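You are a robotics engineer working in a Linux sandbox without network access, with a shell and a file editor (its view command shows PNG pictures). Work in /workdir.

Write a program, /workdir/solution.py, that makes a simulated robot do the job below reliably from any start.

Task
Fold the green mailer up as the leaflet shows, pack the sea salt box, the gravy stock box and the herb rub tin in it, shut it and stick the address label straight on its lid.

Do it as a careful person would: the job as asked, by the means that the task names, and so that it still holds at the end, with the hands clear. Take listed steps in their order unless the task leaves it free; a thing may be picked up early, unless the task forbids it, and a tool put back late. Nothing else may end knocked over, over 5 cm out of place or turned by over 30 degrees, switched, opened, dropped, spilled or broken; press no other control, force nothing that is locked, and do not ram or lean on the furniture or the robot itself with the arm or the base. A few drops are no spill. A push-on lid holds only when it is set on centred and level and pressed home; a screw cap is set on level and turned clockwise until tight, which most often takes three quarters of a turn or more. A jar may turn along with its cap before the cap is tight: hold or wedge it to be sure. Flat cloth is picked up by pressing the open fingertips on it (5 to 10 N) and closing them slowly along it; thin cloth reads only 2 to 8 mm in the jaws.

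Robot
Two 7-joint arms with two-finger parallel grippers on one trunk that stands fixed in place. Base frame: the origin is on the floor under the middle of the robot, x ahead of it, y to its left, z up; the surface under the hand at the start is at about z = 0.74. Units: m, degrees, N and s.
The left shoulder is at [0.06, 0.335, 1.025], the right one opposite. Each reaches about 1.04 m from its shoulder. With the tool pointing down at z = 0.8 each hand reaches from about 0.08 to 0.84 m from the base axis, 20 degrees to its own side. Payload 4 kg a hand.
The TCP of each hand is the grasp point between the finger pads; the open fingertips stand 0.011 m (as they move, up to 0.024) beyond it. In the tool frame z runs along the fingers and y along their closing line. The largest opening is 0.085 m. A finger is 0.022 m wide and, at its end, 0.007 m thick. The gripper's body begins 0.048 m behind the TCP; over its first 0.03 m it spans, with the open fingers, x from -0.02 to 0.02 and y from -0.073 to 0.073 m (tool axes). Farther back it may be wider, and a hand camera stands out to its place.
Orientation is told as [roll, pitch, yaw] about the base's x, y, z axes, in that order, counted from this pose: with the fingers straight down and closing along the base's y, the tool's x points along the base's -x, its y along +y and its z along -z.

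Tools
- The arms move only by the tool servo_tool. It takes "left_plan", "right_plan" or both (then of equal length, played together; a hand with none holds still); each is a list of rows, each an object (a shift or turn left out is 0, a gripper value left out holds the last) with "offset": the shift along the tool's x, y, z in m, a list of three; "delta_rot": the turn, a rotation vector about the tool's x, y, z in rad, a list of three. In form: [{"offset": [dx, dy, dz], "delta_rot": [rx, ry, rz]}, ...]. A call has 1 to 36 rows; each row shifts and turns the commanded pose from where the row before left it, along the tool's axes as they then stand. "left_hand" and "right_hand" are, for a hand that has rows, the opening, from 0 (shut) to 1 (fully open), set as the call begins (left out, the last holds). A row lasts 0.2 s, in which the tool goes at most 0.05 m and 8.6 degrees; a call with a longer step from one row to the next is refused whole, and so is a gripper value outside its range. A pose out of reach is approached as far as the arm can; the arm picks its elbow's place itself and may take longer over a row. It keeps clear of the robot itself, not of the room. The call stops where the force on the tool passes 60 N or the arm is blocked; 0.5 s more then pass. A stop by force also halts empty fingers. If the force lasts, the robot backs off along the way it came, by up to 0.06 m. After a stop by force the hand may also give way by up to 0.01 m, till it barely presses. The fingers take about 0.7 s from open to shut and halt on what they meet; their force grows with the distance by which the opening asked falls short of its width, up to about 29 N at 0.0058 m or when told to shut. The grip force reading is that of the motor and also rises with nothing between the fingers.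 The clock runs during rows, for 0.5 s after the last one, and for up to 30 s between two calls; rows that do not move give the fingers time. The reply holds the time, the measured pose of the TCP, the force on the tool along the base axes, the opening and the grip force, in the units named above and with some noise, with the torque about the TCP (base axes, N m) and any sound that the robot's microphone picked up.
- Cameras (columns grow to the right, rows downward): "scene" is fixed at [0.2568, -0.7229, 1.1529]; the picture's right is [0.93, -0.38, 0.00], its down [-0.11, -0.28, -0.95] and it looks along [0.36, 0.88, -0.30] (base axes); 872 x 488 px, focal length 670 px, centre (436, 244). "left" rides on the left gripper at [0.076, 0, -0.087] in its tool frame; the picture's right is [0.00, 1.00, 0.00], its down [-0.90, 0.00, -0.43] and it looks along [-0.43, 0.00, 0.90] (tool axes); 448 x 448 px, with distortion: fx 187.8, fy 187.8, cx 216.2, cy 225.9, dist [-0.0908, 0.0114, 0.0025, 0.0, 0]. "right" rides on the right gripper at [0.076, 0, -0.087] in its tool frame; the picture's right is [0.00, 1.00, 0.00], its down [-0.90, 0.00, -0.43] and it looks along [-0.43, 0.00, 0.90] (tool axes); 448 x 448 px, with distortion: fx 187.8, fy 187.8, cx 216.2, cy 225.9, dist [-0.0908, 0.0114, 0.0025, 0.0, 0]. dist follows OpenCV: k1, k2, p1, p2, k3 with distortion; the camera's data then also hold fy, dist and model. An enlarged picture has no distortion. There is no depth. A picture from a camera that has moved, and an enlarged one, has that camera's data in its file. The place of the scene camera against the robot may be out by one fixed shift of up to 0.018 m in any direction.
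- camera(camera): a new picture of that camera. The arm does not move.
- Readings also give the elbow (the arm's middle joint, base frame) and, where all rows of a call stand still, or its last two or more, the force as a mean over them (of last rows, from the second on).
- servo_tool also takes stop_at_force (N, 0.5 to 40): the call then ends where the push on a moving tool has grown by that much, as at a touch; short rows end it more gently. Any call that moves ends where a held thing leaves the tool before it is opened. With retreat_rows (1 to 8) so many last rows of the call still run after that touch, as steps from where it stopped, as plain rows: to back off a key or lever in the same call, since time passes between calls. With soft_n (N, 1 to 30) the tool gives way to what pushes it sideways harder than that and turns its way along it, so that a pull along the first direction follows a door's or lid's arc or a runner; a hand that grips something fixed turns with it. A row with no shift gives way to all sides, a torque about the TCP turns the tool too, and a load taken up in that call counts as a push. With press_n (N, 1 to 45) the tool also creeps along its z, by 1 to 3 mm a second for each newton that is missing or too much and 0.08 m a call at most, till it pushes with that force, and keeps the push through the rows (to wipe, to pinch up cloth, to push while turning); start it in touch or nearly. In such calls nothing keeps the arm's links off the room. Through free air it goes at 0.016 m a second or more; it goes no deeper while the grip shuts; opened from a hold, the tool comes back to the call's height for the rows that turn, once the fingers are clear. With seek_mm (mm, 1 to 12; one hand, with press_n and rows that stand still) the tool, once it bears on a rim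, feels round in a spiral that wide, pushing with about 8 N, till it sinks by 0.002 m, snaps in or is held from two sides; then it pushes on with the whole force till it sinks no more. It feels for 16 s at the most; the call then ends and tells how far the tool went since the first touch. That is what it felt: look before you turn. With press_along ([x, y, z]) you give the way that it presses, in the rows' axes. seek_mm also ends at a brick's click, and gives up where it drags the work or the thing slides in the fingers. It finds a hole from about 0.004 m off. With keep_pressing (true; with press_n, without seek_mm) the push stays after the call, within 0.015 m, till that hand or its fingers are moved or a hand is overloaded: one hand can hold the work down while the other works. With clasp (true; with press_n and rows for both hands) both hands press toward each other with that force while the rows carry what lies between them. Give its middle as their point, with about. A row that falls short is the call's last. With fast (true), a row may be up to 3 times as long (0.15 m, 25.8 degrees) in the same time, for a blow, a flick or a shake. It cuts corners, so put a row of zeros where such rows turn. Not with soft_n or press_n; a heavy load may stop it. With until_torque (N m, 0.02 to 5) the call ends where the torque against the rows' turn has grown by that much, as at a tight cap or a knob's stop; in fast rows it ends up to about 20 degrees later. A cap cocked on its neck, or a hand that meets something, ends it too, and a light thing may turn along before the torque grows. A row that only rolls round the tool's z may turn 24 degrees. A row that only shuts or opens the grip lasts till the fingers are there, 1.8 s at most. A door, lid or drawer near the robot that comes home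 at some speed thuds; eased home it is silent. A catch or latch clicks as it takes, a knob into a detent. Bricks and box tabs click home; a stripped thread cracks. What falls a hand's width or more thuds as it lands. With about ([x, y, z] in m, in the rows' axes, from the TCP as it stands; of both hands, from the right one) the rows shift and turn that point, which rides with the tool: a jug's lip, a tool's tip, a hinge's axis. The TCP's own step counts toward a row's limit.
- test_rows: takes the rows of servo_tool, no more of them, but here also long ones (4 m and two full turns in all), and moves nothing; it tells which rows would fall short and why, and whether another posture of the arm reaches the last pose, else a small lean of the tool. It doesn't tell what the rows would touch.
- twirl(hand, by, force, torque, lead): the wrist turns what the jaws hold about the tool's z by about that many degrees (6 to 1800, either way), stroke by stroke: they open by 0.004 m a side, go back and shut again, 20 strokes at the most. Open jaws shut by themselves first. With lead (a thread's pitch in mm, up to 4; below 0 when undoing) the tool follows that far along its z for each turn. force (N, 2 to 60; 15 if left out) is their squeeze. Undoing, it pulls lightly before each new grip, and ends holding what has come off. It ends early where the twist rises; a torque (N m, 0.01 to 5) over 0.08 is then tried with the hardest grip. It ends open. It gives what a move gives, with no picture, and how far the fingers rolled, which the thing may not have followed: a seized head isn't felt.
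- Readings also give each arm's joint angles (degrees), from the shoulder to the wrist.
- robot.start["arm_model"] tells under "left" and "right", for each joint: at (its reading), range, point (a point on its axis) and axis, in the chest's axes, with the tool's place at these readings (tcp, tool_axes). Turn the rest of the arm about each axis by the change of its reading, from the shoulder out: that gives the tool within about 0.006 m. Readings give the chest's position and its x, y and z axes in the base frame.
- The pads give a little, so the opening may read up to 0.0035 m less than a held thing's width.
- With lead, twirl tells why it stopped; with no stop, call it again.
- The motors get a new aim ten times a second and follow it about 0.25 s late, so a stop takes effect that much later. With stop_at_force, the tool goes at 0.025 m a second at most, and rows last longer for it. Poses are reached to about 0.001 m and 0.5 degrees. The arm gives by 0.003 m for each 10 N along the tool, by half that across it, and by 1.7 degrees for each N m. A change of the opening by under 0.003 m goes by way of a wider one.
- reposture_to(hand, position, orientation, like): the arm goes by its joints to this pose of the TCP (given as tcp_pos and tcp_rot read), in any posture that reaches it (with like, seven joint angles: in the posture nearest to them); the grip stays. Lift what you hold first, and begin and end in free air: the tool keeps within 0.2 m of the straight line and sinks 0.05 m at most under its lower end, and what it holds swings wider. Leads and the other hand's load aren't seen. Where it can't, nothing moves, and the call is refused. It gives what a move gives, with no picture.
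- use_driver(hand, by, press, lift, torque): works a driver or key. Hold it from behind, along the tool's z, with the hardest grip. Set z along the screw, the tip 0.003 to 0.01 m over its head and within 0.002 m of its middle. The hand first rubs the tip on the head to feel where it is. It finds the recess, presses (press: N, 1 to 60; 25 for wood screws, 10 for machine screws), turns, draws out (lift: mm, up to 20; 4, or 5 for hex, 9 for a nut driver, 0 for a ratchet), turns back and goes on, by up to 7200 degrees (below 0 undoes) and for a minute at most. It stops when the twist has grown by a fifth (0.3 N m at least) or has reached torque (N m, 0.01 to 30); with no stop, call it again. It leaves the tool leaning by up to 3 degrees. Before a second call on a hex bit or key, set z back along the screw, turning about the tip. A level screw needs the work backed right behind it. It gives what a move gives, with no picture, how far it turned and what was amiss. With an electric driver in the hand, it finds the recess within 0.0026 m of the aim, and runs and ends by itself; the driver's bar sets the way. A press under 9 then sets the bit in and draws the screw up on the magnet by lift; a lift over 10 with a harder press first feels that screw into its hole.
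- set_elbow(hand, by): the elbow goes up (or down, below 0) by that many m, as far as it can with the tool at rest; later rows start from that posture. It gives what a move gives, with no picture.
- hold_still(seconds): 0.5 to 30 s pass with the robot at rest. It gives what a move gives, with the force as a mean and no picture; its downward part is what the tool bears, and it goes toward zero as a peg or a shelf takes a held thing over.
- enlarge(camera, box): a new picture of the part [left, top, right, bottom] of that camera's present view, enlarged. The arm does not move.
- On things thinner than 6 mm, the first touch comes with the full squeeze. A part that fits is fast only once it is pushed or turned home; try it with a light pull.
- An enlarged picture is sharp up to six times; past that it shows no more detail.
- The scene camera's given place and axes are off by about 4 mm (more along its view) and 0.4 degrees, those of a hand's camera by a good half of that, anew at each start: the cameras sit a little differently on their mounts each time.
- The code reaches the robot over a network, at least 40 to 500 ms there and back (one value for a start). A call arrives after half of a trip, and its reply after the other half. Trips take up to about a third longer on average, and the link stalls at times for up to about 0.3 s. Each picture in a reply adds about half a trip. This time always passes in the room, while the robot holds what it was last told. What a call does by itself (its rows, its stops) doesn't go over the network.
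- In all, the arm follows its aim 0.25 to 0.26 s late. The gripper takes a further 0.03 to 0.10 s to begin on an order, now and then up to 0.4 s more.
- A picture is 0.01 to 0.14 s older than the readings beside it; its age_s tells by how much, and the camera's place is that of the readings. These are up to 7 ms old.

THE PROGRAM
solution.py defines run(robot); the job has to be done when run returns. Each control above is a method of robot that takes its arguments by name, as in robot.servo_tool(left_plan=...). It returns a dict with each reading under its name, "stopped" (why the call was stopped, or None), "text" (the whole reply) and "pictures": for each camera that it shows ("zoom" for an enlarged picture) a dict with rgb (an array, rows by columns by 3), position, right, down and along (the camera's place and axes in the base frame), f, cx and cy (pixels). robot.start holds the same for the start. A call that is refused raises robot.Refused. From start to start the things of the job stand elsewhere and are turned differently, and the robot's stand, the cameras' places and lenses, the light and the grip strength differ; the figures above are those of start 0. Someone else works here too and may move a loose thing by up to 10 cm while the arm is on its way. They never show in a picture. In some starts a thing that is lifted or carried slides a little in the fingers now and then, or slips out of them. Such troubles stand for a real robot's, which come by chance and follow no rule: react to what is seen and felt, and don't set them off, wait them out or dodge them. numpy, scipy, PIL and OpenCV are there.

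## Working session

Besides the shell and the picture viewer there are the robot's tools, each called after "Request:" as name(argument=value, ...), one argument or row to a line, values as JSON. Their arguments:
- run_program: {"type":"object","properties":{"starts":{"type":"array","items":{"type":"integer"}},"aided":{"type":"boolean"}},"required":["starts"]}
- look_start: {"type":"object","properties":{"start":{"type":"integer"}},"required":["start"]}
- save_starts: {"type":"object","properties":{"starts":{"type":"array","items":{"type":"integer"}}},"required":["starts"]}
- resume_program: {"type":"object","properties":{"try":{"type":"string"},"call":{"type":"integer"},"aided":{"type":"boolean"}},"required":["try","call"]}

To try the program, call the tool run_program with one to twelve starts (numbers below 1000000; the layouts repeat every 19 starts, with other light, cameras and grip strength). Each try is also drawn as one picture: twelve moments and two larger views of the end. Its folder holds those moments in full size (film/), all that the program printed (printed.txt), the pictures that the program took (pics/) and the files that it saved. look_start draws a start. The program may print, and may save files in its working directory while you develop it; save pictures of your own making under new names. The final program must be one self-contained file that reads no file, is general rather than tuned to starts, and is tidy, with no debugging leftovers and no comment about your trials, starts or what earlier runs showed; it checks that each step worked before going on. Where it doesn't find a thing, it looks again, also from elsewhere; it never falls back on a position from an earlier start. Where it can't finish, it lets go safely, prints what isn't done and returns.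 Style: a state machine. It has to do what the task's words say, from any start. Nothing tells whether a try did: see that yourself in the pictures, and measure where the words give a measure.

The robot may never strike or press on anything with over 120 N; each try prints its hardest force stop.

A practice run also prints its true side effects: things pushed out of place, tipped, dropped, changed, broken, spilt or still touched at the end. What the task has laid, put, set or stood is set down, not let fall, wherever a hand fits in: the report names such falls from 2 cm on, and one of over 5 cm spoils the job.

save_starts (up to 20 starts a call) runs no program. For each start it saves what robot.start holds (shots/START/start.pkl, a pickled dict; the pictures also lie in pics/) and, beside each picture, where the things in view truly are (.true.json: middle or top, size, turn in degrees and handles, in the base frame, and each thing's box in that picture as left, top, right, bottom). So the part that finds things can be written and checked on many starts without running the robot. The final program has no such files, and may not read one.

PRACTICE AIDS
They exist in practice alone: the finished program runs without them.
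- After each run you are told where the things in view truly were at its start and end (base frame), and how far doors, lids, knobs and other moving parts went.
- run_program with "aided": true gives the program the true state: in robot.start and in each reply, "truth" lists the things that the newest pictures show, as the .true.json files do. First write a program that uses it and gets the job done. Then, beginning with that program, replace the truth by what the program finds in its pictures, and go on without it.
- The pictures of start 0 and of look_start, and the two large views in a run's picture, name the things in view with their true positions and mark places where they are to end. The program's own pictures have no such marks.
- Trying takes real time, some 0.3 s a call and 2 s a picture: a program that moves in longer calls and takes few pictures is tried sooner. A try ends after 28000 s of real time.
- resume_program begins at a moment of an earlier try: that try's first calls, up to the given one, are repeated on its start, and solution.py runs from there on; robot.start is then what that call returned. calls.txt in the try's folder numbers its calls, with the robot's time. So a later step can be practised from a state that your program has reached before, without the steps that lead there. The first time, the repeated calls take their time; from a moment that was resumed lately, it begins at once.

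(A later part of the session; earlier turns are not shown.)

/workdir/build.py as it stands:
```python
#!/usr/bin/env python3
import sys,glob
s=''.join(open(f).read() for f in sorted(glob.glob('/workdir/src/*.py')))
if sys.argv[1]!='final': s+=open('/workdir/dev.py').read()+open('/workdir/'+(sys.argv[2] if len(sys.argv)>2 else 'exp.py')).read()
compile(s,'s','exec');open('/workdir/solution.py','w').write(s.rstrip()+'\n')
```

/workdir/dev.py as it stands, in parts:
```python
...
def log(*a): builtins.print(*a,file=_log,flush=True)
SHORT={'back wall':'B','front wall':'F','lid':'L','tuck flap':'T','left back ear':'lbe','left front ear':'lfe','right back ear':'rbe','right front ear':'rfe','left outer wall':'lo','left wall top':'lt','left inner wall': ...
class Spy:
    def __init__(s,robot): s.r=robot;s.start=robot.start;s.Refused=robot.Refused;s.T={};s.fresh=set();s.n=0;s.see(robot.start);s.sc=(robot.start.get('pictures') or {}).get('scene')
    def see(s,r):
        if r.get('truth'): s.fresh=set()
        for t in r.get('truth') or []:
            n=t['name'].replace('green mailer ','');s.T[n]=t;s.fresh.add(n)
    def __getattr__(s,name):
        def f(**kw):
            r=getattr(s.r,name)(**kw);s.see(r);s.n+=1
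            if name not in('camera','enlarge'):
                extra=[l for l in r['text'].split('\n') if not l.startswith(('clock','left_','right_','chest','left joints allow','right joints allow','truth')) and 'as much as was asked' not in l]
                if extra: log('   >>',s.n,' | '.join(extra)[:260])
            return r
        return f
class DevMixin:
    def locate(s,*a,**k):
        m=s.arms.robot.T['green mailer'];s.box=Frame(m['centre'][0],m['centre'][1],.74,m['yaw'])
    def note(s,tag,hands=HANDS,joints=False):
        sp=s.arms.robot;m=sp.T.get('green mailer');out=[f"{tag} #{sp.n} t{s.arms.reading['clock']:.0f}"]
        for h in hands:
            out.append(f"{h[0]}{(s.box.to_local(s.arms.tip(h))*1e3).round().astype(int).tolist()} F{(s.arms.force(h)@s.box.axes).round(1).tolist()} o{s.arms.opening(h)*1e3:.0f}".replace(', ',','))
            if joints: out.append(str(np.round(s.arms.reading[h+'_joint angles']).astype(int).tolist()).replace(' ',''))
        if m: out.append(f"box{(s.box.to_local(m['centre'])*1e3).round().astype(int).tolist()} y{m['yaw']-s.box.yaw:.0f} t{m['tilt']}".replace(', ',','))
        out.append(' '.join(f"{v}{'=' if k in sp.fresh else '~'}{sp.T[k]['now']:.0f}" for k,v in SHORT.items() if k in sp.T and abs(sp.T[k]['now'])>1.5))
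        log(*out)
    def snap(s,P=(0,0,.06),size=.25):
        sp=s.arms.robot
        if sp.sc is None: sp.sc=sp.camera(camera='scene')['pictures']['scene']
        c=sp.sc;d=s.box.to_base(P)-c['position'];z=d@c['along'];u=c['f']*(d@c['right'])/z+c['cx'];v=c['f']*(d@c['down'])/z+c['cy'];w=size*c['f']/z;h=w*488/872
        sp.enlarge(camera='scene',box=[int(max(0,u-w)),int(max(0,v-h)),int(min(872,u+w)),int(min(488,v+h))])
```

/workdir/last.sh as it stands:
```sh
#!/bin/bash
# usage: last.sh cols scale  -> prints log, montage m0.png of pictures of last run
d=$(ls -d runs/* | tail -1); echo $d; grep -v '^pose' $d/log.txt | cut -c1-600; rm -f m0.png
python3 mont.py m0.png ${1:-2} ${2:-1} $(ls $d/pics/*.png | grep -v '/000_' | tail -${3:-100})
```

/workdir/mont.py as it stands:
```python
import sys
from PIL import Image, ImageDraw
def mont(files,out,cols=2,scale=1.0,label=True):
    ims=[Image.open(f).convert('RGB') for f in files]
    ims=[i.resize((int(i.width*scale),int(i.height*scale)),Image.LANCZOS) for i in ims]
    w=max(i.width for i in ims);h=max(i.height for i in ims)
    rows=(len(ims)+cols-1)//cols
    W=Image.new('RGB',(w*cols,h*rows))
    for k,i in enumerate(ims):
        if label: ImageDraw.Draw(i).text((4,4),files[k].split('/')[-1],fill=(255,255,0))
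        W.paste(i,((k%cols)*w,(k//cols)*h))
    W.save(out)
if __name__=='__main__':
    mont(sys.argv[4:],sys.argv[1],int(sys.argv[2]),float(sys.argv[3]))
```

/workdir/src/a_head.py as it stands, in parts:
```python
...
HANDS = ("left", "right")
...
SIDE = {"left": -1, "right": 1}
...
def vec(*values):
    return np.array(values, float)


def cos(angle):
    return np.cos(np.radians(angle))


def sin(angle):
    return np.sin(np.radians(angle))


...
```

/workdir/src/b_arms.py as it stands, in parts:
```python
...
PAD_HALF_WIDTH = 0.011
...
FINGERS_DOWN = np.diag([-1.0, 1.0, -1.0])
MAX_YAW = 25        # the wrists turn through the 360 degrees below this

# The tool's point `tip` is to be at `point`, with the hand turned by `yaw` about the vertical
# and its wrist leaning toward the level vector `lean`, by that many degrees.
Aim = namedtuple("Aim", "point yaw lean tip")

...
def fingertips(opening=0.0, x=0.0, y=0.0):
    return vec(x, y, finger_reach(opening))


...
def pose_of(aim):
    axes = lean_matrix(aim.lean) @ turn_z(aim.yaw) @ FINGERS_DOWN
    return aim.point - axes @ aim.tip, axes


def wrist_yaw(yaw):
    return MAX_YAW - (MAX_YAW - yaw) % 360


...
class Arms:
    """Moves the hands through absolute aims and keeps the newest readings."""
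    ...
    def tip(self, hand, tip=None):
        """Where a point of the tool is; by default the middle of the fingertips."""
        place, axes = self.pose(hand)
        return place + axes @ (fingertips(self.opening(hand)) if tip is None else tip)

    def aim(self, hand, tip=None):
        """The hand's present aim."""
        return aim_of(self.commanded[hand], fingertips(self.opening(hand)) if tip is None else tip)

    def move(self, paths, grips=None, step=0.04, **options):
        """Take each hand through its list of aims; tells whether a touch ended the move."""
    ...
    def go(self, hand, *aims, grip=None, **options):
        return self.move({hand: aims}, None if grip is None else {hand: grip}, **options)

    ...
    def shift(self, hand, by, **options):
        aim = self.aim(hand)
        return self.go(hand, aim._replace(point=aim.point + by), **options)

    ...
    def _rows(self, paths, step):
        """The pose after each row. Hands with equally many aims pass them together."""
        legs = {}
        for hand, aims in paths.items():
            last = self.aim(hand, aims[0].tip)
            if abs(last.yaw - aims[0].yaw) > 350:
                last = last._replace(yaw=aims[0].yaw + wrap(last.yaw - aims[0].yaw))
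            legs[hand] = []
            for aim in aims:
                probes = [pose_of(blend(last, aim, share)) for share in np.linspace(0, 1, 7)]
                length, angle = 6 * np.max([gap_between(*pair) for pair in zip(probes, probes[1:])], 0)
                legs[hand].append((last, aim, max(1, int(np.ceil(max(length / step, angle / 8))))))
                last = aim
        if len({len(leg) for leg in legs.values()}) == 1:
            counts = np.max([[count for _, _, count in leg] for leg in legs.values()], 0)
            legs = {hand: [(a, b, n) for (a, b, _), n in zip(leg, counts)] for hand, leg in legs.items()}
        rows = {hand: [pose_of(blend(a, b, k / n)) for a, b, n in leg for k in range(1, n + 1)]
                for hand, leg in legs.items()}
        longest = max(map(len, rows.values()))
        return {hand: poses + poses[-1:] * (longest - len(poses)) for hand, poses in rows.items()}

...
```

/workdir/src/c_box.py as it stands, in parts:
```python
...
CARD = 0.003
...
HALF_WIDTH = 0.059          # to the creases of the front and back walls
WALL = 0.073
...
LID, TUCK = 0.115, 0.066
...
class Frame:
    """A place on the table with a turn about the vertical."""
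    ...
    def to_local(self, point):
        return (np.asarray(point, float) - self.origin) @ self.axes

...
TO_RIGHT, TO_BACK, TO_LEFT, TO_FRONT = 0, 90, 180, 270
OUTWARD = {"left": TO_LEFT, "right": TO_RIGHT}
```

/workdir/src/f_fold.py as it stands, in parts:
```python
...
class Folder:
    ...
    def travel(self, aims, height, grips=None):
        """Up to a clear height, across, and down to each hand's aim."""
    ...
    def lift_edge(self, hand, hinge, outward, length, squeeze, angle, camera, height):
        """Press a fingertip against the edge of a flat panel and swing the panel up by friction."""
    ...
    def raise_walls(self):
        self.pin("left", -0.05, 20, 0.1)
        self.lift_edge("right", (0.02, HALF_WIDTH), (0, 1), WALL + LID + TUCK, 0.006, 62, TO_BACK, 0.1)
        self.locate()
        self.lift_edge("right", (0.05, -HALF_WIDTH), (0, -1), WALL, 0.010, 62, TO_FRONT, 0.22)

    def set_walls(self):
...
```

```bash
cd /workdir && d=$(ls -d runs/* | tail -1); cut -c1-260 $d/log.txt
```

```text
down #4 t10 l[-135,0,3] F[-0.9,-1.2,6.0] o61 r[135,1,3] F[0.5,-2.0,5.1] o60 box[0,0,1] y0 t0 
moved 0.03 0.003 #6 t11 l[-138,3,3] F[0.4,2.1,3.9] o61 r[132,1,3] F[0.3,0.4,2.0] o60 box[9,58,2] y2 t0 
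down #11 t15 l[-135,0,3] F[-0.3,-1.3,8.7] o61 r[135,0,3] F[1.6,-0.4,5.2] o60 box[0,0,1] y0 t0 
moved 0.03 0.003 #13 t16 l[-131,0,3] F[4.6,-1.5,9.4] o61 r[137,-2,3] F[0.5,1.6,2.0] o60 box[-2,36,1] y16 t0 
down #18 t21 l[-134,-1,3] F[1.0,-2.7,8.2] o61 r[135,0,3] F[-0.2,-0.9,2.0] o60 box[0,0,1] y0 t0 
moved 0.01 0.003 #20 t23 l[-134,4,3] F[0.2,3.7,8.9] o62 r[135,4,3] F[3.1,2.7,5.2] o61 box[3,39,1] y1 t0 
   >> 21 stopped in row 2 (left hand): the held thing left the tool; the commanded pose is now the measured one
down #26 t28 l[-135,0,3] F[-0.4,0.5,2.3] o60 r[136,0,3] F[1.1,-0.0,5.6] o60 box[0,0,1] y0 t0 
moved 0.03 0.0015 #28 t29 l[-134,-1,3] F[0.9,-1.6,3.5] o61 r[135,0,3] F[0.2,-1.7,2.9] o60 box[2,-9,1] y1 t0 
down #33 t33 l[-134,0,3] F[0.4,-0.5,10.0] o61 r[136,-1,3] F[1.6,-0.9,8.9] o61 box[0,0,1] y0 t0 
moved 0.03 0.005 #35 t34 l[-135,2,3] F[0.1,3.4,5.4] o61 r[135,5,3] F[1.6,2.9,6.4] o61 box[1,28,1] y1 t0 
```

```bash
cd /workdir && cat > exp.py <<'E'
class D(DevMixin,Folder): pass
def run(robot):
    d=D(Arms(Spy(robot)));a=d.arms;d.locate();sp=a.robot
    def look(tag):
        sp.camera(camera='scene');d.note(tag)
    try:
        t={'left':fingertips(x=-PAD_HALF_WIDTH),'right':fingertips(x=-PAD_HALF_WIDTH)}
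        d.travel({h:d.box.aim((SIDE[h]*.262,0,.008),OUTWARD[h],tip=t[h]) for h in HANDS},.1,{h:0 for h in HANDS})
        z={}
        for h in HANDS:
            a.shift(h,vec(0,0,-.014),step=.003,stop_at_force=3);z[h]=d.box.to_local(a.tip(h,t[h]))[2];look('touch')
        log(z)
        def both(fr,r,**k): a.move({h:[fr.aim((SIDE[h]*r,0,z[h]+.0003),OUTWARD[h],tip=t[h])] for h in HANDS},**k);d.box=fr
        both(d.box,.260);both(d.box,.2475,step=.003);look('clasp')
        for g in (Frame(.46,.02,.74,-90),Frame(.46,.0,.74,-110),Frame(.44,.0,.74,-80),Frame(.44,.02,.74,-90)):
            both(g,.2475,step=.015);look('moved')
        both(g,.26,step=.015);look('open')
    except Trouble as e: log('TROUBLE',e);d.snap();d.note('end',joints=True)
E
./build.py dev
```

```text
(no output)
```

Request:
run_program(
  starts=[4],
  aided=true,
)

```text
start 4: the program ran to its end; ended at 25 s after 20 calls; force stops 0; side effects: none; picture: runs/020_start4/film.png
truly, at the start (base frame, m): green mailer middle [0.52, 0.013, 0.741], turned -88.0 degrees; sea salt box middle [0.458, 0.334, 0.749], turned -66.0 degrees; green mailer inside top [0.524, 0.013, 0.743], turned -88.0 degrees; gravy stock box middle [0.584, 0.317, 0.748], turned -162.0 degrees; herb rub tin middle [0.677, 0.42, 0.749], turned -176.0 degrees; address label middle [0.627, -0.317, 0.815], turned -104.0 degrees; green mailer right wall top middle [0.527, -0.162, 0.741], turned to 0.0 degrees (shut 90.0, open 0.0); green mailer right outer wall middle [0.526, -0.122, 0.741], turned to -0.0 degrees (shut 90.0, open 0.0); green mailer right inner wall middle [0.529, -0.201, 0.741], turned to 0.0 degrees (shut 90.0, open 0.0); green mailer right front ear middle [0.431, -0.112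, 0.741], turned to -0.0 degrees (shut 90.0, open 0.0); green mailer right back ear middle [0.619, -0.104, 0.741], turned to 0.0 degrees (shut 90.0, open 0.0); label feeder middle [0.663, -0.326, 0.777], turned -104.0 degrees; green mailer front wall middle [0.425, 0.009, 0.741], turned to -0.0 degrees (shut 90.0, open 0.0); green mailer back wall middle [0.616, 0.017, 0.741], turned to -0.0 degrees (shut 90.0, open 0.0); green mailer right lid wing middle [0.714, -0.093, 0.741], turned to 0.0 degrees (shut 90.0, open 0.0); green mailer left inner wall middle [0.511, 0.227, 0.741], turned to 0.0 degrees (shut 90.0, open 0.0)
truly, at the end (base frame, m): green mailer middle [0.442, 0.019, 0.742], turned -90.0 degrees; sea salt box middle [0.458, 0.337, 0.749], turned -66.0 degrees; green mailer inside top [0.446, 0.019, 0.743], turned -90.0 degrees; gravy stock box middle [0.584, 0.317, 0.748], turned -162.0 degrees; herb rub tin middle [0.677, 0.42, 0.749], turned -176.0 degrees; address label middle [0.627, -0.317, 0.815], turned -104.0 degrees; green mailer left inner wall middle [0.44, 0.233, 0.742], turned to -0.0 degrees (shut 90.0, open 0.0); green mailer right inner wall middle [0.443, -0.195, 0.743], turned to -0.0 degrees (shut 90.0, open 0.0); green mailer left wall top middle [0.44, 0.194, 0.742], turned to 0.0 degrees (shut 90.0, open 0.0); green mailer right wall top middle [0.443, -0.156, 0.742], turned to 0.0 degrees (shut 90.0, open 0.0); green mailer left outer wall middle [0.441, 0.154, 0.742], turned to 0.1 degrees (shut 90.0, open 0.0); green mailer right outer wall middle [0.442, -0.116, 0.742], turned to 0.5 degrees (shut 90.0, open 0.0); green mailer right front ear middle [0.348, -0.103, 0.742], turned to 0.1 degrees (shut 90.0, open 0.0); green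 mailer left front ear middle [0.347, 0.14, 0.742], turned to 0.0 degrees (shut 90.0, open 0.0); green mailer left back ear middle [0.535, 0.141, 0.742], turned to 0.0 degrees (shut 90.0, open 0.0); green mailer right back ear middle [0.537, -0.102, 0.742], turned to 0.0 degrees (shut 90.0, open 0.0)
truly, parts that move: green mailer right wall top turns from 90 (shut) to 0 (open) degrees: 0 at the start, 0 to 0 on the way, 0 at the end; green mailer right outer wall turns from 90 (shut) to 0 (open) degrees: -0 at the start, -0 to 0.5 on the way, 0.5 at the end; green mailer right inner wall turns from 90 (shut) to 0 (open) degrees: 0 at the start, 0 to 0 on the way, -0 at the end; green mailer right front ear turns from 90 (shut) to 0 (open) degrees: -0 at the start, -0 to 0.1 on the way, 0.1 at the end; green mailer right back ear turns from 90 (shut) to 0 (open) degrees: 0 at the start, 0 to 0 on the way, 0 at the end; green mailer front wall turns from 90 (shut) to 0 (open) degrees: -0 at the start, -0 to -0 on the way, -0 at the end; green mailer back wall turns from 90 (shut) to 0 (open) degrees: -0 at the start, -0 to -0 on the way, -0 at the end; green mailer right lid wing turns from 90 (shut) to 0 (open) degrees: 0 at the start, 0 to 0 on the way, 0 at the end
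```

```bash
cd /workdir && d=$(ls -d runs/* | tail -1); cut -c1-260 $d/log.txt
```

```text
touch #5 t11 l[-275,0,0] F[0.2,-0.0,0.0] o0 r[273,1,6] F[0.3,-0.3,-0.7] o0 box[0,0,1] y0 t0 
touch #7 t13 l[-273,0,0] F[0.4,-0.3,-0.5] o0 r[272,1,0] F[0.2,-0.4,1.0] o0 box[0,0,1] y0 t0 
{'left': np.float64(-0.0001325243476409943), 'right': np.float64(-9.427336339784542e-05)}
clasp #10 t15 l[-259,0,0] F[-3.1,0.5,0.3] o0 r[262,1,0] F[3.6,-1.0,0.2] o0 box[1,0,2] y0 t0 
moved #12 t17 l[-259,0,1] F[-4.6,0.1,-0.3] o0 r[261,0,0] F[4.4,0.2,0.6] o0 box[1,1,2] y0 t0 
moved #14 t19 l[-259,0,0] F[-2.8,0.5,0.1] o0 r[261,0,0] F[2.4,1.5,1.6] o0 box[1,1,2] y0 t0 
moved #16 t22 l[-259,-1,0] F[-2.0,1.5,1.6] o0 r[261,0,0] F[1.3,-0.5,1.0] o0 box[1,1,1] y0 t0 
moved #18 t24 l[-259,-1,0] F[-1.9,0.2,0.2] o0 r[261,1,1] F[2.8,0.6,0.0] o0 box[1,1,2] y0 t0 
open #20 t24 l[-269,-2,0] F[0.3,0.7,0.1] o0 r[271,1,1] F[0.1,0.2,0.7] o0 box[1,2,2] y0 t0 
```

```bash
cd /workdir
cat > exp.py <<'E'
class D(DevMixin,Folder):
    def drag(d,g):
        a=d.arms;t=fingertips(x=-PAD_HALF_WIDTH);R=.151;V=.09
        d.travel({h:d.box.aim((SIDE[h]*(R+.01),V,.008),OUTWARD[h],tip=t) for h in HANDS},.1,{h:0 for h in HANDS})
        z={}
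        for h in HANDS:
            a.shift(h,vec(0,0,-.014),step=.003,stop_at_force=3);z[h]=d.box.to_local(a.tip(h,t))[2]
        def both(fr,r,**k): a.move({h:[fr.aim((SIDE[h]*r,V,z[h]+.0003),OUTWARD[h],tip=t)] for h in HANDS},**k);d.box=fr
        both(d.box,R+.008);both(d.box,R-.0025,step=.003);d.note('clasp')
        both(g,R-.0025,step=.015);both(g,R+.008,step=.015);a.robot.camera(camera='scene');d.note('moved');d.locate()
def run(robot):
    d=D(Arms(Spy(robot)));a=d.arms;d.locate();sp=a.robot
    try:
        d.drag(Frame(.44,.0,.74,-90))
        d.raise_walls();d.snap();d.note('raised',joints=True)
        d.set_walls();d.snap();d.note('set',joints=True)
    except Trouble as e: log('TROUBLE',e);d.snap();d.note('end',joints=True)
E
python3 - <<'E'
import re
s=open('/workdir/dev.py').read()
s=s.replace("""    def locate(s,*a,**k):
""","""    def locate(s,*a,**k):
        if s.arms.robot.n: s.arms.robot.camera(camera='scene')
""")
open('/workdir/dev.py','w').write(s)
E
./build.py dev
```

```text
(no output)
```

Request:
run_program(
  starts=[4],
  aided=true,
)

```text
start 4: the program ran to its end; ended at 28 s after 17 calls; force stops 0; side effects: kit box is still touched; picture: runs/021_start4/film.png
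truly, at the start (base frame, m): green mailer middle [0.52, 0.013, 0.741], turned -88.0 degrees; sea salt box middle [0.458, 0.334, 0.749], turned -66.0 degrees; green mailer inside top [0.524, 0.013, 0.743], turned -88.0 degrees; gravy stock box middle [0.584, 0.317, 0.748], turned -162.0 degrees; herb rub tin middle [0.677, 0.42, 0.749], turned -176.0 degrees; address label middle [0.627, -0.317, 0.815], turned -104.0 degrees; green mailer right wall top middle [0.527, -0.162, 0.741], turned to 0.0 degrees (shut 90.0, open 0.0); green mailer right outer wall middle [0.526, -0.122, 0.741], turned to -0.0 degrees (shut 90.0, open 0.0); green mailer right inner wall middle [0.529, -0.201, 0.741], turned to 0.0 degrees (shut 90.0, open 0.0); green mailer right front ear middle [0.431, -0.112, 0.741], turned to -0.0 degrees (shut 90.0, open 0.0); green mailer right back ear middle [0.619, -0.104, 0.741], turned to 0.0 degrees (shut 90.0, open 0.0); label feeder middle [0.663, -0.326, 0.777], turned -104.0 degrees; green mailer front wall middle [0.425, 0.009, 0.741], turned to -0.0 degrees (shut 90.0, open 0.0); green mailer back wall middle [0.616, 0.017, 0.741], turned to -0.0 degrees (shut 90.0, open 0.0); green mailer right lid wing middle [0.714, -0.093, 0.741], turned to 0.0 degrees (shut 90.0, open 0.0); green mailer left inner wall middle [0.511, 0.227, 0.741], turned to 0.0 degrees (shut 90.0, open 0.0)
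truly, at the end (base frame, m): green mailer middle [0.445, 0.0, 0.741], turned -90.0 degrees; sea salt box middle [0.458, 0.334, 0.749], turned -66.0 degrees; green mailer inside top [0.449, 0.0, 0.743], turned -90.0 degrees; gravy stock box middle [0.584, 0.317, 0.748], turned -162.0 degrees; herb rub tin middle [0.677, 0.42, 0.749], turned -176.0 degrees; address label middle [0.627, -0.317, 0.815], turned -104.0 degrees; green mailer left outer wall middle [0.445, 0.135, 0.741], turned to 0.0 degrees (shut 90.0, open 0.0); green mailer front wall middle [0.35, 0.0, 0.741], turned to 0.0 degrees (shut 90.0, open 0.0); green mailer back wall middle [0.541, 0.0, 0.741], turned to 0.0 degrees (shut 90.0, open 0.0); green mailer left front ear middle [0.351, 0.121, 0.742], turned to 0.0 degrees (shut 90.0, open 0.0); green mailer left back ear middle [0.539, 0.122, 0.742], turned to 0.1 degrees (shut 90.0, open 0.0); green mailer left wall top middle [0.445, 0.175, 0.742], turned to 0.0 degrees (shut 90.0, open 0.0); green mailer tuck flap middle [0.725, 0.001, 0.742], turned to -0.0 degrees (shut 90.0, open 0.0); green mailer lid middle [0.635, 0.001, 0.742], turned to -0.0 degrees (shut 90.0, open 0.0); green mailer right lid wing middle [0.635, -0.114, 0.742], turned to 0.0 degrees (shut 90.0, open 0.0); green mailer left inner wall middle [0.445, 0.214, 0.742], turned to 0.0 degrees (shut 90.0, open 0.0)
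truly, parts that move: green mailer right wall top turns from 90 (shut) to 0 (open) degrees: 0 at the start, 0 to 0 on the way, 0 at the end; green mailer right outer wall turns from 90 (shut) to 0 (open) degrees: -0 at the start, -0 to -0 on the way, 0 at the end; green mailer right inner wall turns from 90 (shut) to 0 (open) degrees: 0 at the start, 0 to 0 on the way, 0 at the end; green mailer right front ear turns from 90 (shut) to 0 (open) degrees: -0 at the start, -0 to -0 on the way, -0 at the end; green mailer right back ear turns from 90 (shut) to 0 (open) degrees: 0 at the start, 0 to 0.3 on the way, 0.3 at the end; green mailer front wall turns from 90 (shut) to 0 (open) degrees: -0 at the start, -0 to -0 on the way, 0 at the end; green mailer back wall turns from 90 (shut) to 0 (open) degrees: -0 at the start, -0 to -0 on the way, 0 at the end; green mailer right lid wing turns from 90 (shut) to 0 (open) degrees: 0 at the start, 0 to 0 on the way, 0 at the end
```

```bash
cd /workdir && ./last.sh 2 0.7 4
```

```text
runs/021_start4
clasp #7 t15 l[-160,89,0] F[-1.2,-0.6,0.5] o0 r[162,91,0] F[0.8,0.1,-0.7] o0 box[1,0,2] y0 t0 
moved #10 t17 l[-169,89,0] F[0.1,-0.4,0.3] o0 r[169,89,0] F[-0.3,0.2,-0.5] o0 box[0,5,2] y0 t0 
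   >> 16 right hand out of reach, approached as far as the arm can: row 10 (row 10: joint 4 at its end (1 is at the shoulder); short by 0.014 m and 4.0 degrees)
TROUBLE the right hand could not reach its aim
end #17 t28 l[-40,-1,6] F[-3.3,-3.9,34.8] o73 [32,43,10,111,-58,30,-62] r[54,282,100] F[-0.4,-1.0,-0.9] o0 [23,77,29,3,-28,100,-41] box[0,0,1] y0 t0 
```

```bash
cd /workdir && python3 - <<'E'
s=open('src/b_arms.py').read()
s=s.replace('''MAX_YAW = 25        # the wrists turn through the 360 degrees below this
''','''MAX_YAW = 25        # the wrists turn through the 360 degrees below this
SHOULDER = {"left": vec(0.06, 0.335, 1.025), "right": vec(0.06, -0.335, 1.025)}
WRIST_TO_TCP = 0.3095
WRIST_REACH = 0.71
''')
s=s.replace('''def wrist_yaw(yaw):''','''def within_reach(hand, aim):
    """The aim, with the wrist leaned toward its shoulder where the arm would be too short."""
    for _ in range(12):
        place, axes = pose_of(aim)
        back = SHOULDER[hand] - (place - WRIST_TO_TCP * axes[:, 2])
        excess = np.linalg.norm(back) - WRIST_REACH
        if excess < 1e-5:
            break
        aim = aim._replace(lean=aim.lean + back[:2] / np.linalg.norm(back[:2]) * min(8, 160 * excess))
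    return aim


def wrist_yaw(yaw):''')
s=s.replace('''            for aim in aims:
                probes''','''            for aim in aims:
                aim = within_reach(hand, aim)
                probes''')
open('src/b_arms.py','w').write(s)
s=open('src/f_fold.py').read()
s=s.replace('''self.lift_edge("right", (0.02, HALF_WIDTH), (0, 1)''','''self.lift_edge("right", (0.04, HALF_WIDTH), (0, 1)''')
open('src/f_fold.py','w').write(s)
E
cat > exp.py <<'E'
class D(DevMixin,Folder): pass
def run(robot):
    d=D(Arms(Spy(robot)));a=d.arms;sp=a.robot;sp.camera(camera='scene');d.locate()
    try:
        d.raise_walls();d.snap();d.note('raised',joints=True)
        d.set_walls();d.snap();d.note('set',joints=True)
    except Trouble as e: log('TROUBLE',e);d.snap();d.note('end',joints=True)
E
python3 - <<'E'
s=open('/workdir/dev.py').read()
s=s.replace("""        sp=s.arms.robot;m=sp.T.get('green mailer');out""","""        sp=s.arms.robot
        if LOOK: sp.camera(camera='scene')
        m=sp.T.get('green mailer');out""").replace("class Spy:","LOOK=True\nclass Spy:")
open('/workdir/dev.py','w').write(s)
E
./build.py dev; cat runs/021_start4/calls.txt | cut -c1-120 | head -12
```

```text
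1 0.8 s servo_tool
2 8.6 s servo_tool
3 9.4 s servo_tool
4 10.9 s servo_tool
5 12.3 s servo_tool
6 13.2 s servo_tool
7 14.6 s servo_tool
8 16.4 s servo_tool
9 17.3 s servo_tool
10 17.4 s camera
11 17.6 s camera
12 18.8 s servo_tool
```

Request:
resume_program(
  try="runs/021_start4",
  call=10,
  aided=true,
)

```text
start 4: the program ran to its end; ended at 53 s after 20 calls; force stops 0; side effects: kit box is still touched; picture: runs/022_start4/film.png
truly, at the start (base frame, m): green mailer middle [0.52, 0.013, 0.741], turned -88.0 degrees; sea salt box middle [0.458, 0.334, 0.749], turned -66.0 degrees; green mailer inside top [0.524, 0.013, 0.743], turned -88.0 degrees; gravy stock box middle [0.584, 0.317, 0.748], turned -162.0 degrees; herb rub tin middle [0.677, 0.42, 0.749], turned -176.0 degrees; address label middle [0.627, -0.317, 0.815], turned -104.0 degrees; green mailer right wall top middle [0.527, -0.162, 0.741], turned to 0.0 degrees (shut 90.0, open 0.0); green mailer right outer wall middle [0.526, -0.122, 0.741], turned to -0.0 degrees (shut 90.0, open 0.0); green mailer right inner wall middle [0.529, -0.201, 0.741], turned to 0.0 degrees (shut 90.0, open 0.0); green mailer right front ear middle [0.431, -0.112, 0.741], turned to -0.0 degrees (shut 90.0, open 0.0); green mailer right back ear middle [0.619, -0.104, 0.741], turned to 0.0 degrees (shut 90.0, open 0.0); label feeder middle [0.663, -0.326, 0.777], turned -104.0 degrees; green mailer front wall middle [0.425, 0.009, 0.741], turned to -0.0 degrees (shut 90.0, open 0.0); green mailer back wall middle [0.616, 0.017, 0.741], turned to -0.0 degrees (shut 90.0, open 0.0); green mailer right lid wing middle [0.714, -0.093, 0.741], turned to 0.0 degrees (shut 90.0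, open 0.0); green mailer left inner wall middle [0.511, 0.227, 0.741], turned to 0.0 degrees (shut 90.0, open 0.0)
truly, at the end (base frame, m): green mailer middle [0.445, 0.0, 0.741], turned -90.0 degrees; sea salt box middle [0.458, 0.334, 0.749], turned -66.0 degrees; green mailer inside top [0.449, 0.0, 0.743], turned -90.0 degrees; gravy stock box middle [0.584, 0.317, 0.748], turned -162.0 degrees; herb rub tin middle [0.677, 0.42, 0.749], turned -176.0 degrees; address label middle [0.627, -0.317, 0.815], turned -104.0 degrees; green mailer front wall middle [0.35, 0.0, 0.742], turned to 0.0 degrees (shut 90.0, open 0.0); green mailer left outer wall middle [0.445, 0.135, 0.742], turned to 0.0 degrees (shut 90.0, open 0.0); green mailer right front ear middle [0.351, -0.122, 0.742], turned to 0.0 degrees (shut 90.0, open 0.0); green mailer back wall middle [0.541, 0.0, 0.741], turned to 0.0 degrees (shut 90.0, open 0.0); green mailer left front ear middle [0.351, 0.121, 0.742], turned to 0.0 degrees (shut 90.0, open 0.0); green mailer left back ear middle [0.539, 0.121, 0.742], turned to 0.1 degrees (shut 90.0, open 0.0); green mailer left wall top middle [0.445, 0.175, 0.742], turned to 0.0 degrees (shut 90.0, open 0.0); green mailer left inner wall middle [0.445, 0.214, 0.742], turned to 0.0 degrees (shut 90.0, open 0.0); green mailer right outer wall middle [0.446, -0.135, 0.741], turned to 0.0 degrees (shut 90.0, open 0.0); green mailer right back ear middle [0.54, -0.122, 0.742], turned to 0.3 degrees (shut 90.0, open 0.0)
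truly, parts that move: green mailer right wall top turns from 90 (shut) to 0 (open) degrees: 0 at the start, 0 to 0 on the way, 0 at the end; green mailer right outer wall turns from 90 (shut) to 0 (open) degrees: -0 at the start, -0 to -0 on the way, 0 at the end; green mailer right inner wall turns from 90 (shut) to 0 (open) degrees: 0 at the start, 0 to 0 on the way, 0 at the end; green mailer right front ear turns from 90 (shut) to 0 (open) degrees: -0 at the start, -0 to -0 on the way, 0 at the end; green mailer right back ear turns from 90 (shut) to 0 (open) degrees: 0 at the start, 0 to 0.3 on the way, 0.3 at the end; green mailer front wall turns from 90 (shut) to 0 (open) degrees: -0 at the start, -0 to -0 on the way, 0 at the end; green mailer back wall turns from 90 (shut) to 0 (open) degrees: -0 at the start, -0 to -0 on the way, 0 at the end; green mailer right lid wing turns from 90 (shut) to 0 (open) degrees: 0 at the start, 0 to 0 on the way, 0 at the end
```

```bash
cd /workdir && ./last.sh 3 0.6 12
```

```text
runs/022_start4
pushed #10 t32 l[-42,-2,6] F[-4.0,-5.1,34.8] o73 r[41,325,4] F[0.4,10.1,0.6] o0 box[0,0,1] y0 t0 
lifted #12 t39 l[-42,-2,6] F[-3.0,-4.9,35.3] o73 r[40,189,222] F[-0.2,0.1,-0.5] o0 box[0,0,1] y0 t0 
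released #14 t42 l[-42,-2,6] F[-3.2,-4.9,35.1] o73 r[41,317,74] F[-1.0,0.3,-0.2] o0 box[0,0,1] y0 t0 L=3
TROUBLE no table under the fingertip
end #20 t52 l[-42,-2,6] F[-3.2,-4.0,35.8] o73 [31,43,9,111,-56,30,-64] r[49,-152,-4] F[0.1,0.8,0.9] o0 [36,39,-20,121,31,25,100] box[0,0,1] y0 t0 L~3
```

```bash
cd /workdir && cat runs/022_start4/calls.txt | sed -n 9,32p | tr '\n' ';'; ls runs/022_start4/pics runs/022_start4/film
```

```text
9 17.3 s servo_tool;10 17.4 s camera;11 17.6 s camera;12 17.7 s camera;13 19.0 s servo_tool;14 21.0 s servo_tool;15 23.0 s servo_tool;16 25.0 s servo_tool;17 28.6 s servo_tool;18 30.2 s servo_tool;19 32.0 s servo_tool;20 32.1 s camera;21 39.4 s servo_tool;22 39.5 s camera;23 42.1 s servo_tool;24 42.2 s camera;25 42.3 s camera;26 43.8 s servo_tool;27 50.2 s servo_tool;28 52.5 s servo_tool;29 52.6 s enlarge;30 52.8 s camera;runs/022_start4/film:
00_0s.png
01_9s.png
02_17s.png
03_18s.png
04_18s.png
05_29s.png
06_32s.png
07_39s.png
08_42s.png
09_42s.png
10_53s.png
11_53s.png

runs/022_start4/pics:
013_scene.json
013_scene.png
014_scene.json
014_scene.png
015_scene.json
015_scene.png
025_scene.json
025_scene.png
028_scene.json
028_scene.png
030_scene.json
030_scene.png
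031_scene.json
031_scene.png
036_zoom.json
036_zoom.png
037_scene.json
037_scene.png
```

View /workdir/m0.png

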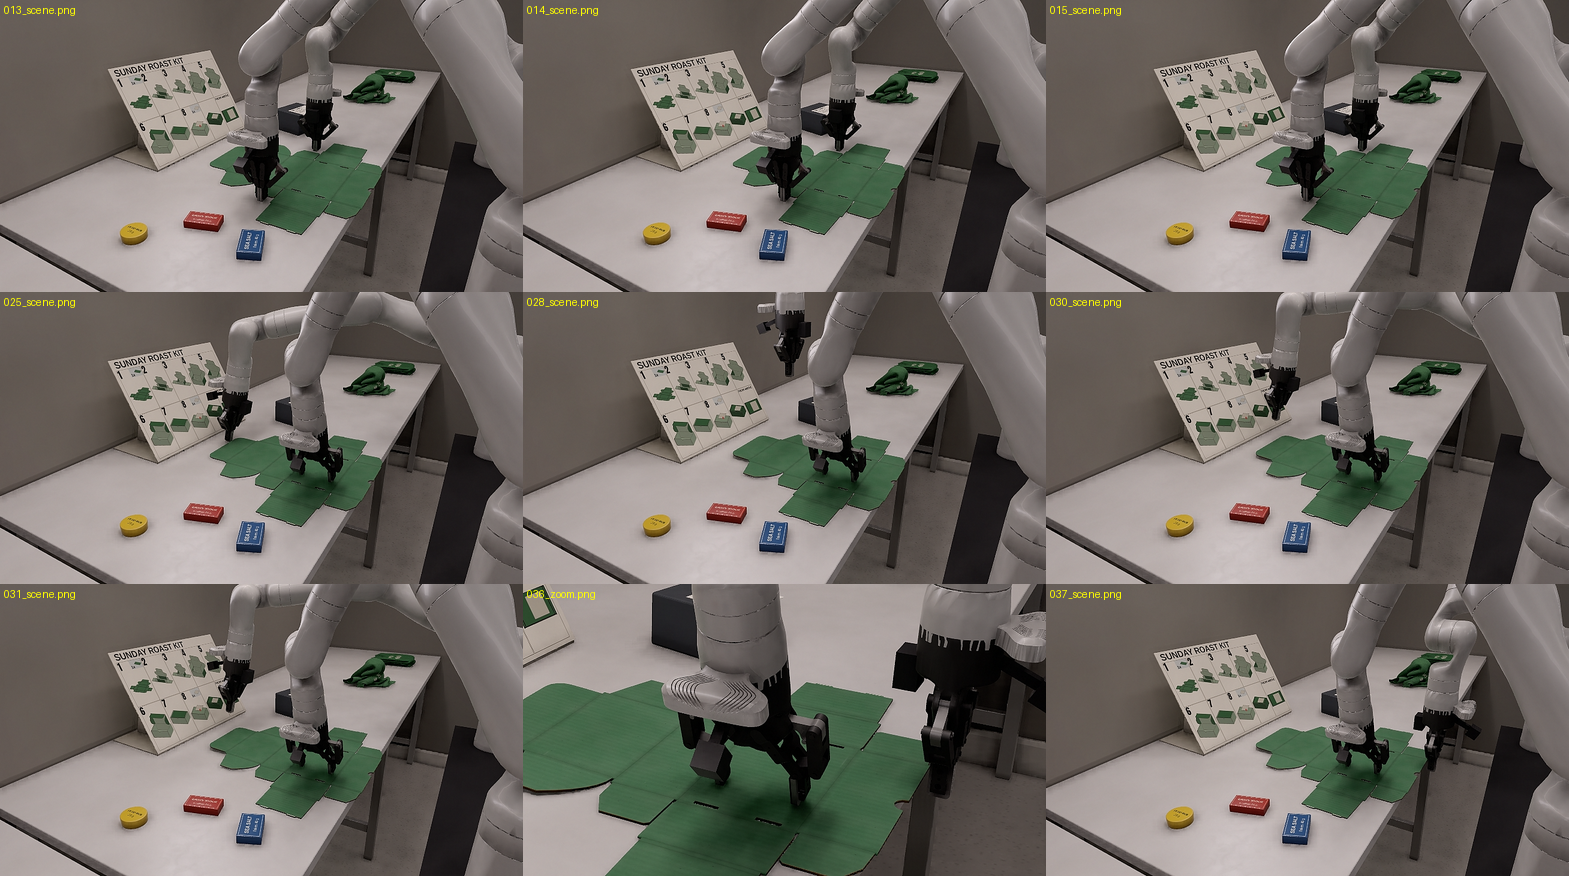

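```bash
cd /workdir && cat > exp.py <<'E'
class D(DevMixin,Folder): pass
def run(robot):
    d=D(Arms(Spy(robot)));a=d.arms;sp=a.robot;sp.camera(camera='scene');d.locate();box=d.box
    try:
        L=WALL+LID+TUCK;tip=fingertips(x=PAD_HALF_WIDTH)
        def at(out,w): return box.aim((.04,HALF_WIDTH+out,w),TO_BACK,tip=tip)
        a.go('right',at(L+.008,-.006),step=.003,stop_at_force=3);floor=box.to_local(a.tip('right',tip))[2]-.0012
        log(floor,a.aim('right').lean)
        a.go('right',at(L+.007,floor),at(L-.006,floor),step=.004);d.note('pushed',['right'])
        for ang in (1,2,4,6,9,12,16,22,30):
            r=L-.006
            a.go('right',at(r*cos(ang),floor+r*sin(ang)),step=.008);p=box.to_local(a.tip('right',tip))-vec(0,HALF_WIDTH,0)
            d.note(f'{ang} r{np.hypot(p[1],p[2])*1e3:.1f}',['right'])
            if ang in(2,6,12): d.snap((0,.28,.02),.1)
    except Trouble as e: log('TROUBLE',e);d.snap();d.note('end',joints=True)
E
./build.py dev
```

```text
(no output)
```

Request:
resume_program(
  try="runs/022_start4",
  call=17,
  aided=true,
)

```text
start 4: the program ran to its end; ended at 33 s after 7 calls; force stops 1, the hardest at 60 N; side effects: kit box is still touched; picture: runs/023_start4/film.png
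truly, at the start (base frame, m): green mailer middle [0.52, 0.013, 0.741], turned -88.0 degrees; sea salt box middle [0.458, 0.334, 0.749], turned -66.0 degrees; green mailer inside top [0.524, 0.013, 0.743], turned -88.0 degrees; gravy stock box middle [0.584, 0.317, 0.748], turned -162.0 degrees; herb rub tin middle [0.677, 0.42, 0.749], turned -176.0 degrees; address label middle [0.627, -0.317, 0.815], turned -104.0 degrees; green mailer right wall top middle [0.527, -0.162, 0.741], turned to 0.0 degrees (shut 90.0, open 0.0); green mailer right outer wall middle [0.526, -0.122, 0.741], turned to -0.0 degrees (shut 90.0, open 0.0); green mailer right inner wall middle [0.529, -0.201, 0.741], turned to 0.0 degrees (shut 90.0, open 0.0); green mailer right front ear middle [0.431, -0.112, 0.741], turned to -0.0 degrees (shut 90.0, open 0.0); green mailer right back ear middle [0.619, -0.104, 0.741], turned to 0.0 degrees (shut 90.0, open 0.0); label feeder middle [0.663, -0.326, 0.777], turned -104.0 degrees; green mailer front wall middle [0.425, 0.009, 0.741], turned to -0.0 degrees (shut 90.0, open 0.0); green mailer back wall middle [0.616, 0.017, 0.741], turned to -0.0 degrees (shut 90.0, open 0.0); green mailer right lid wing middle [0.714, -0.093, 0.741], turned to 0.0 degrees (shut 90.0, open 0.0); green mailer left inner wall middle [0.511, 0.227, 0.741], turned to 0.0 degrees (shut 90.0, open 0.0)
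truly, at the end (base frame, m): green mailer middle [0.44, 0.0, 0.741], turned -91.0 degrees; sea salt box middle [0.458, 0.334, 0.749], turned -66.0 degrees; green mailer inside top [0.444, 0.0, 0.743], turned -91.0 degrees; gravy stock box middle [0.584, 0.317, 0.748], turned -162.0 degrees; herb rub tin middle [0.677, 0.42, 0.749], turned -176.0 degrees; address label middle [0.627, -0.317, 0.815], turned -104.0 degrees; green mailer tuck flap middle [0.72, -0.004, 0.742], turned to 0.9 degrees (shut 90.0, open 0.0); green mailer left outer wall middle [0.442, 0.135, 0.742], turned to 0.1 degrees (shut 90.0, open 0.0); green mailer back wall middle [0.536, -0.001, 0.741], turned to 0.0 degrees (shut 90.0, open 0.0); green mailer front wall middle [0.345, 0.001, 0.742], turned to 0.2 degrees (shut 90.0, open 0.0); green mailer left back ear middle [0.536, 0.12, 0.742], turned to 0.3 degrees (shut 90.0, open 0.0); green mailer left front ear middle [0.348, 0.123, 0.742], turned to 0.3 degrees (shut 90.0, open 0.0); green mailer left wall top middle [0.443, 0.175, 0.742], turned to -0.1 degrees (shut 90.0, open 0.0); green mailer lid middle [0.63, -0.003, 0.742], turned to 0.2 degrees (shut 90.0, open 0.0); green mailer right lid wing middle [0.628, -0.117, 0.742], turned to 0.0 degrees (shut 90.0, open 0.0); leaflet middle [0.933, -0.032, 0.873], turned -93.0 degrees
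truly, parts that move: green mailer right wall top turns from 90 (shut) to 0 (open) degrees: 0 at the start, 0 to 0 on the way, 0 at the end; green mailer right outer wall turns from 90 (shut) to 0 (open) degrees: -0 at the start, -0 to -0 on the way, 0 at the end; green mailer right inner wall turns from 90 (shut) to 0 (open) degrees: 0 at the start, 0 to 0 on the way, 0 at the end; green mailer right front ear turns from 90 (shut) to 0 (open) degrees: -0 at the start, -0 to -0 on the way, -0 at the end; green mailer right back ear turns from 90 (shut) to 0 (open) degrees: 0 at the start, 0 to 0.3 on the way, 0.3 at the end; green mailer front wall turns from 90 (shut) to 0 (open) degrees: -0 at the start, -0 to 0.2 on the way, 0.2 at the end; green mailer back wall turns from 90 (shut) to 0 (open) degrees: -0 at the start, -0 to -0 on the way, 0 at the end; green mailer right lid wing turns from 90 (shut) to 0 (open) degrees: 0 at the start, 0 to 0 on the way, 0 at the end
```

```bash
cd /workdir && cat > last.sh <<'E'
#!/bin/bash
# usage: last.sh cols scale [n] [pattern] -> prints log, montage m0.png of pictures of last run
d=$(ls -d runs/* | tail -1); echo $d; grep -v '^pose' $d/log.txt | cut -c1-330; rm -f m0.png
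f=$(ls $d/pics/*.png | grep -v '/000_' | grep -E "${4:-zoom}" | tail -${3:-100})
[ -n "$f" ] && python3 mont.py m0.png ${1:-2} ${2:-1} $f
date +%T
E
./last.sh 3 0.6
```

```text
runs/023_start4
0.004505083385227794 [-9.5124 -3.8516]
   >> 4 stops so far: 1, the hardest at 60 N | stopped in row 7 (left hand): the force on the tool passed its limit at 60 N (the readings are from after the stop); the commanded pose is now the measured one
TROUBLE the arm was stopped: stopped in row 7 (left hand): the force on the tool passed its limit at 60 N (the readings are from after the stop); the commanded pose is now the measured one
end #7 t32 l[-43,-4,8] F[-0.4,1.9,-0.8] o82 [31,43,10,111,-56,30,-64] r[46,321,11] F[-0.1,0.0,-0.2] o0 [24,73,9,30,-8,69,-20] box[0,-6,1] y-1 t0 
16:30:08
```

```bash
cd /workdir && cat > exp.py <<'E'
class D(DevMixin,Folder): pass
def run(robot):
    d=D(Arms(Spy(robot)));a=d.arms;sp=a.robot;sp.camera(camera='scene');d.locate();box=d.box
    try:
        tip=fingertips(.07, x=PAD_HALF_WIDTH)
        d.travel({'left':box.aim((-.05,0,CARD+.006),TO_LEFT,(-20,0),tip)},.1,{'left':.07})
        a.shift('left',vec(0,0,-.016),step=.005);d.note('hold',['left'])
        L=WALL+LID+TUCK;tip=fingertips(x=-PAD_HALF_WIDTH)
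        def at(out,w): return box.aim((.05,HALF_WIDTH+out,w),TO_BACK,(10,0),tip=tip)
        d.travel({'right':at(L+.008,.004)},.1,{'right':0})
        floor=-.0005;log(a.aim('right').lean)
        a.go('right',at(L+.007,floor),at(L-.003,floor),step=.004);d.note('pushed')
        for ang in (1,2,4,6,9,12,16,22,30,40,50,62):
            r=L-.003-.002*min(ang,10)/10
            a.go('right',at(r*cos(ang),floor+r*sin(ang)),step=.008);p=box.to_local(a.tip('right',tip))-vec(0,HALF_WIDTH,0)
            d.note(f'{ang} r{np.hypot(p[1],p[2])*1e3:.1f}',['right'])
            if ang in(2,12,40): d.snap((0,.22,.05),.15)
        d.note('end')
    except Trouble as e: log('TROUBLE',e);d.snap();d.note('end',joints=True)
E
./build.py dev
```

```text
(no output)
```

Request:
resume_program(
  try="runs/021_start4",
  call=10,
  aided=true,
)

```text
start 4: the program ran to its end; ended at 49 s after 38 calls; force stops 0; side effects: kit box is still touched; picture: runs/024_start4/film.png
truly, at the start (base frame, m): green mailer middle [0.52, 0.013, 0.741], turned -88.0 degrees; sea salt box middle [0.458, 0.334, 0.749], turned -66.0 degrees; green mailer inside top [0.524, 0.013, 0.743], turned -88.0 degrees; gravy stock box middle [0.584, 0.317, 0.748], turned -162.0 degrees; herb rub tin middle [0.677, 0.42, 0.749], turned -176.0 degrees; address label middle [0.627, -0.317, 0.815], turned -104.0 degrees; green mailer right wall top middle [0.527, -0.162, 0.741], turned to 0.0 degrees (shut 90.0, open 0.0); green mailer right outer wall middle [0.526, -0.122, 0.741], turned to -0.0 degrees (shut 90.0, open 0.0); green mailer right inner wall middle [0.529, -0.201, 0.741], turned to 0.0 degrees (shut 90.0, open 0.0); green mailer right front ear middle [0.431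, -0.112, 0.741], turned to -0.0 degrees (shut 90.0, open 0.0); green mailer right back ear middle [0.619, -0.104, 0.741], turned to 0.0 degrees (shut 90.0, open 0.0); label feeder middle [0.663, -0.326, 0.777], turned -104.0 degrees; green mailer front wall middle [0.425, 0.009, 0.741], turned to -0.0 degrees (shut 90.0, open 0.0); green mailer back wall middle [0.616, 0.017, 0.741], turned to -0.0 degrees (shut 90.0, open 0.0); green mailer right lid wing middle [0.714, -0.093, 0.741], turned to 0.0 degrees (shut 90.0, open 0.0); green mailer left inner wall middle [0.511, 0.227, 0.741], turned to 0.0 degrees (shut 90.0, open 0.0)
truly, at the end (base frame, m): green mailer middle [0.445, -0.001, 0.741], turned -90.0 degrees; sea salt box middle [0.458, 0.334, 0.749], turned -66.0 degrees; green mailer inside top [0.449, -0.001, 0.743], turned -90.0 degrees; gravy stock box middle [0.584, 0.317, 0.748], turned -162.0 degrees; herb rub tin middle [0.677, 0.42, 0.749], turned -176.0 degrees; address label middle [0.627, -0.317, 0.815], turned -104.0 degrees; green mailer left outer wall middle [0.446, 0.134, 0.741], turned to 0.0 degrees (shut 90.0, open 0.0); green mailer front wall middle [0.35, 0.0, 0.742], turned to 0.0 degrees (shut 90.0, open 0.0); green mailer back wall middle [0.541, -0.001, 0.741], turned to 0.0 degrees (shut 90.0, open 0.0); green mailer left front ear middle [0.351, 0.121, 0.742], turned to 0.0 degrees (shut 90.0, open 0.0); green mailer left back ear middle [0.54, 0.121, 0.742], turned to 0.1 degrees (shut 90.0, open 0.0); green mailer left wall top middle [0.446, 0.174, 0.742], turned to 0.0 degrees (shut 90.0, open 0.0); green mailer left inner wall middle [0.446, 0.214, 0.742], turned to 0.0 degrees (shut 90.0, open 0.0); green mailer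 right outer wall middle [0.445, -0.136, 0.742], turned to 0.1 degrees (shut 90.0, open 0.0); green mailer right front ear middle [0.351, -0.122, 0.742], turned to 0.0 degrees (shut 90.0, open 0.0); green mailer right back ear middle [0.539, -0.122, 0.742], turned to 0.2 degrees (shut 90.0, open 0.0)
truly, parts that move: green mailer right wall top turns from 90 (shut) to 0 (open) degrees: 0 at the start, 0 to 0 on the way, 0 at the end; green mailer right outer wall turns from 90 (shut) to 0 (open) degrees: -0 at the start, -0 to 0.1 on the way, 0.1 at the end; green mailer right inner wall turns from 90 (shut) to 0 (open) degrees: 0 at the start, 0 to 0 on the way, 0 at the end; green mailer right front ear turns from 90 (shut) to 0 (open) degrees: -0 at the start, -0 to -0 on the way, 0 at the end; green mailer right back ear turns from 90 (shut) to 0 (open) degrees: 0 at the start, 0 to 0.3 on the way, 0.2 at the end; green mailer front wall turns from 90 (shut) to 0 (open) degrees: -0 at the start, -0 to -0 on the way, 0 at the end; green mailer back wall turns from 90 (shut) to 0 (open) degrees: -0 at the start, -0 to 11.5 on the way, 0 at the end; green mailer right lid wing turns from 90 (shut) to 0 (open) degrees: 0 at the start, -0.1 to 0 on the way, -0.1 at the end
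```

```bash
cd /workdir && ./last.sh 3 0.6
```

```text
runs/024_start4
hold #6 t22 l[-42,0,6] F[-2.2,-3.3,20.9] o73 box[0,1,1] y0 t0 
[ -7.1831 -12.2752]
pushed #10 t30 l[-41,0,6] F[-2.2,-4.7,20.9] o73 r[48,325,4] F[-0.2,5.1,-0.8] o0 box[0,0,1] y0 t0 
1 r255.0 #12 t31 r[49,325,9] F[-1.3,5.9,-0.4] o0 box[0,0,1] y0 t0 
2 r254.7 #14 t32 r[49,324,12] F[-0.1,5.8,-0.3] o0 box[0,0,1] y0 t0 L=2
4 r254.8 #17 t34 r[49,324,21] F[-1.7,6.5,0.8] o0 box[0,0,1] y0 t0 B=2 L=3
6 r254.1 #19 t35 r[50,322,31] F[-0.4,6.0,0.1] o0 box[0,0,1] y0 t0 B=3 L=4 T=2
9 r253.9 #21 t36 r[50,320,43] F[0.2,6.1,1.1] o0 box[0,0,1] y0 t0 B=5 L=6 T=2
12 r253.8 #23 t37 r[50,318,56] F[1.5,5.9,0.6] o0 box[0,0,1] y0 t0 B=6 L=8 T=3
16 r253.6 #26 t38 r[50,313,73] F[1.3,4.3,0.8] o0 box[0,0,1] y0 t0 B=8 L=10 T=4
22 r253.0 #28 t40 r[49,305,96] F[-0.4,3.8,0.7] o0 box[0,0,1] y0 t0 B=12 L=12 T=6
30 r249.5 #30 t43 r[50,286,126] F[0.2,0.8,-0.2] o0 box[0,0,1] y0 t0 L=2
40 r248.6 #32 t45 r[52,260,160] F[0.9,-0.3,-0.8] o0 box[1,0,1] y0 t0 L~2
50 r249.7 #35 t47 r[50,230,191] F[0.5,0.3,-0.5] o0 box[1,0,1] y0 t0 L=2
62 r247.2 #37 t49 r[52,186,218] F[1.3,-0.9,-0.4] o0 box[1,0,1] y0 t0 L=2
end #38 t49 l[-41,0,6] F[-3.6,-4.6,21.8] o73 r[52,186,218] F[1.3,-0.9,-0.4] o0 box[1,0,1] y0 t0 L=2
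16:38:07
```

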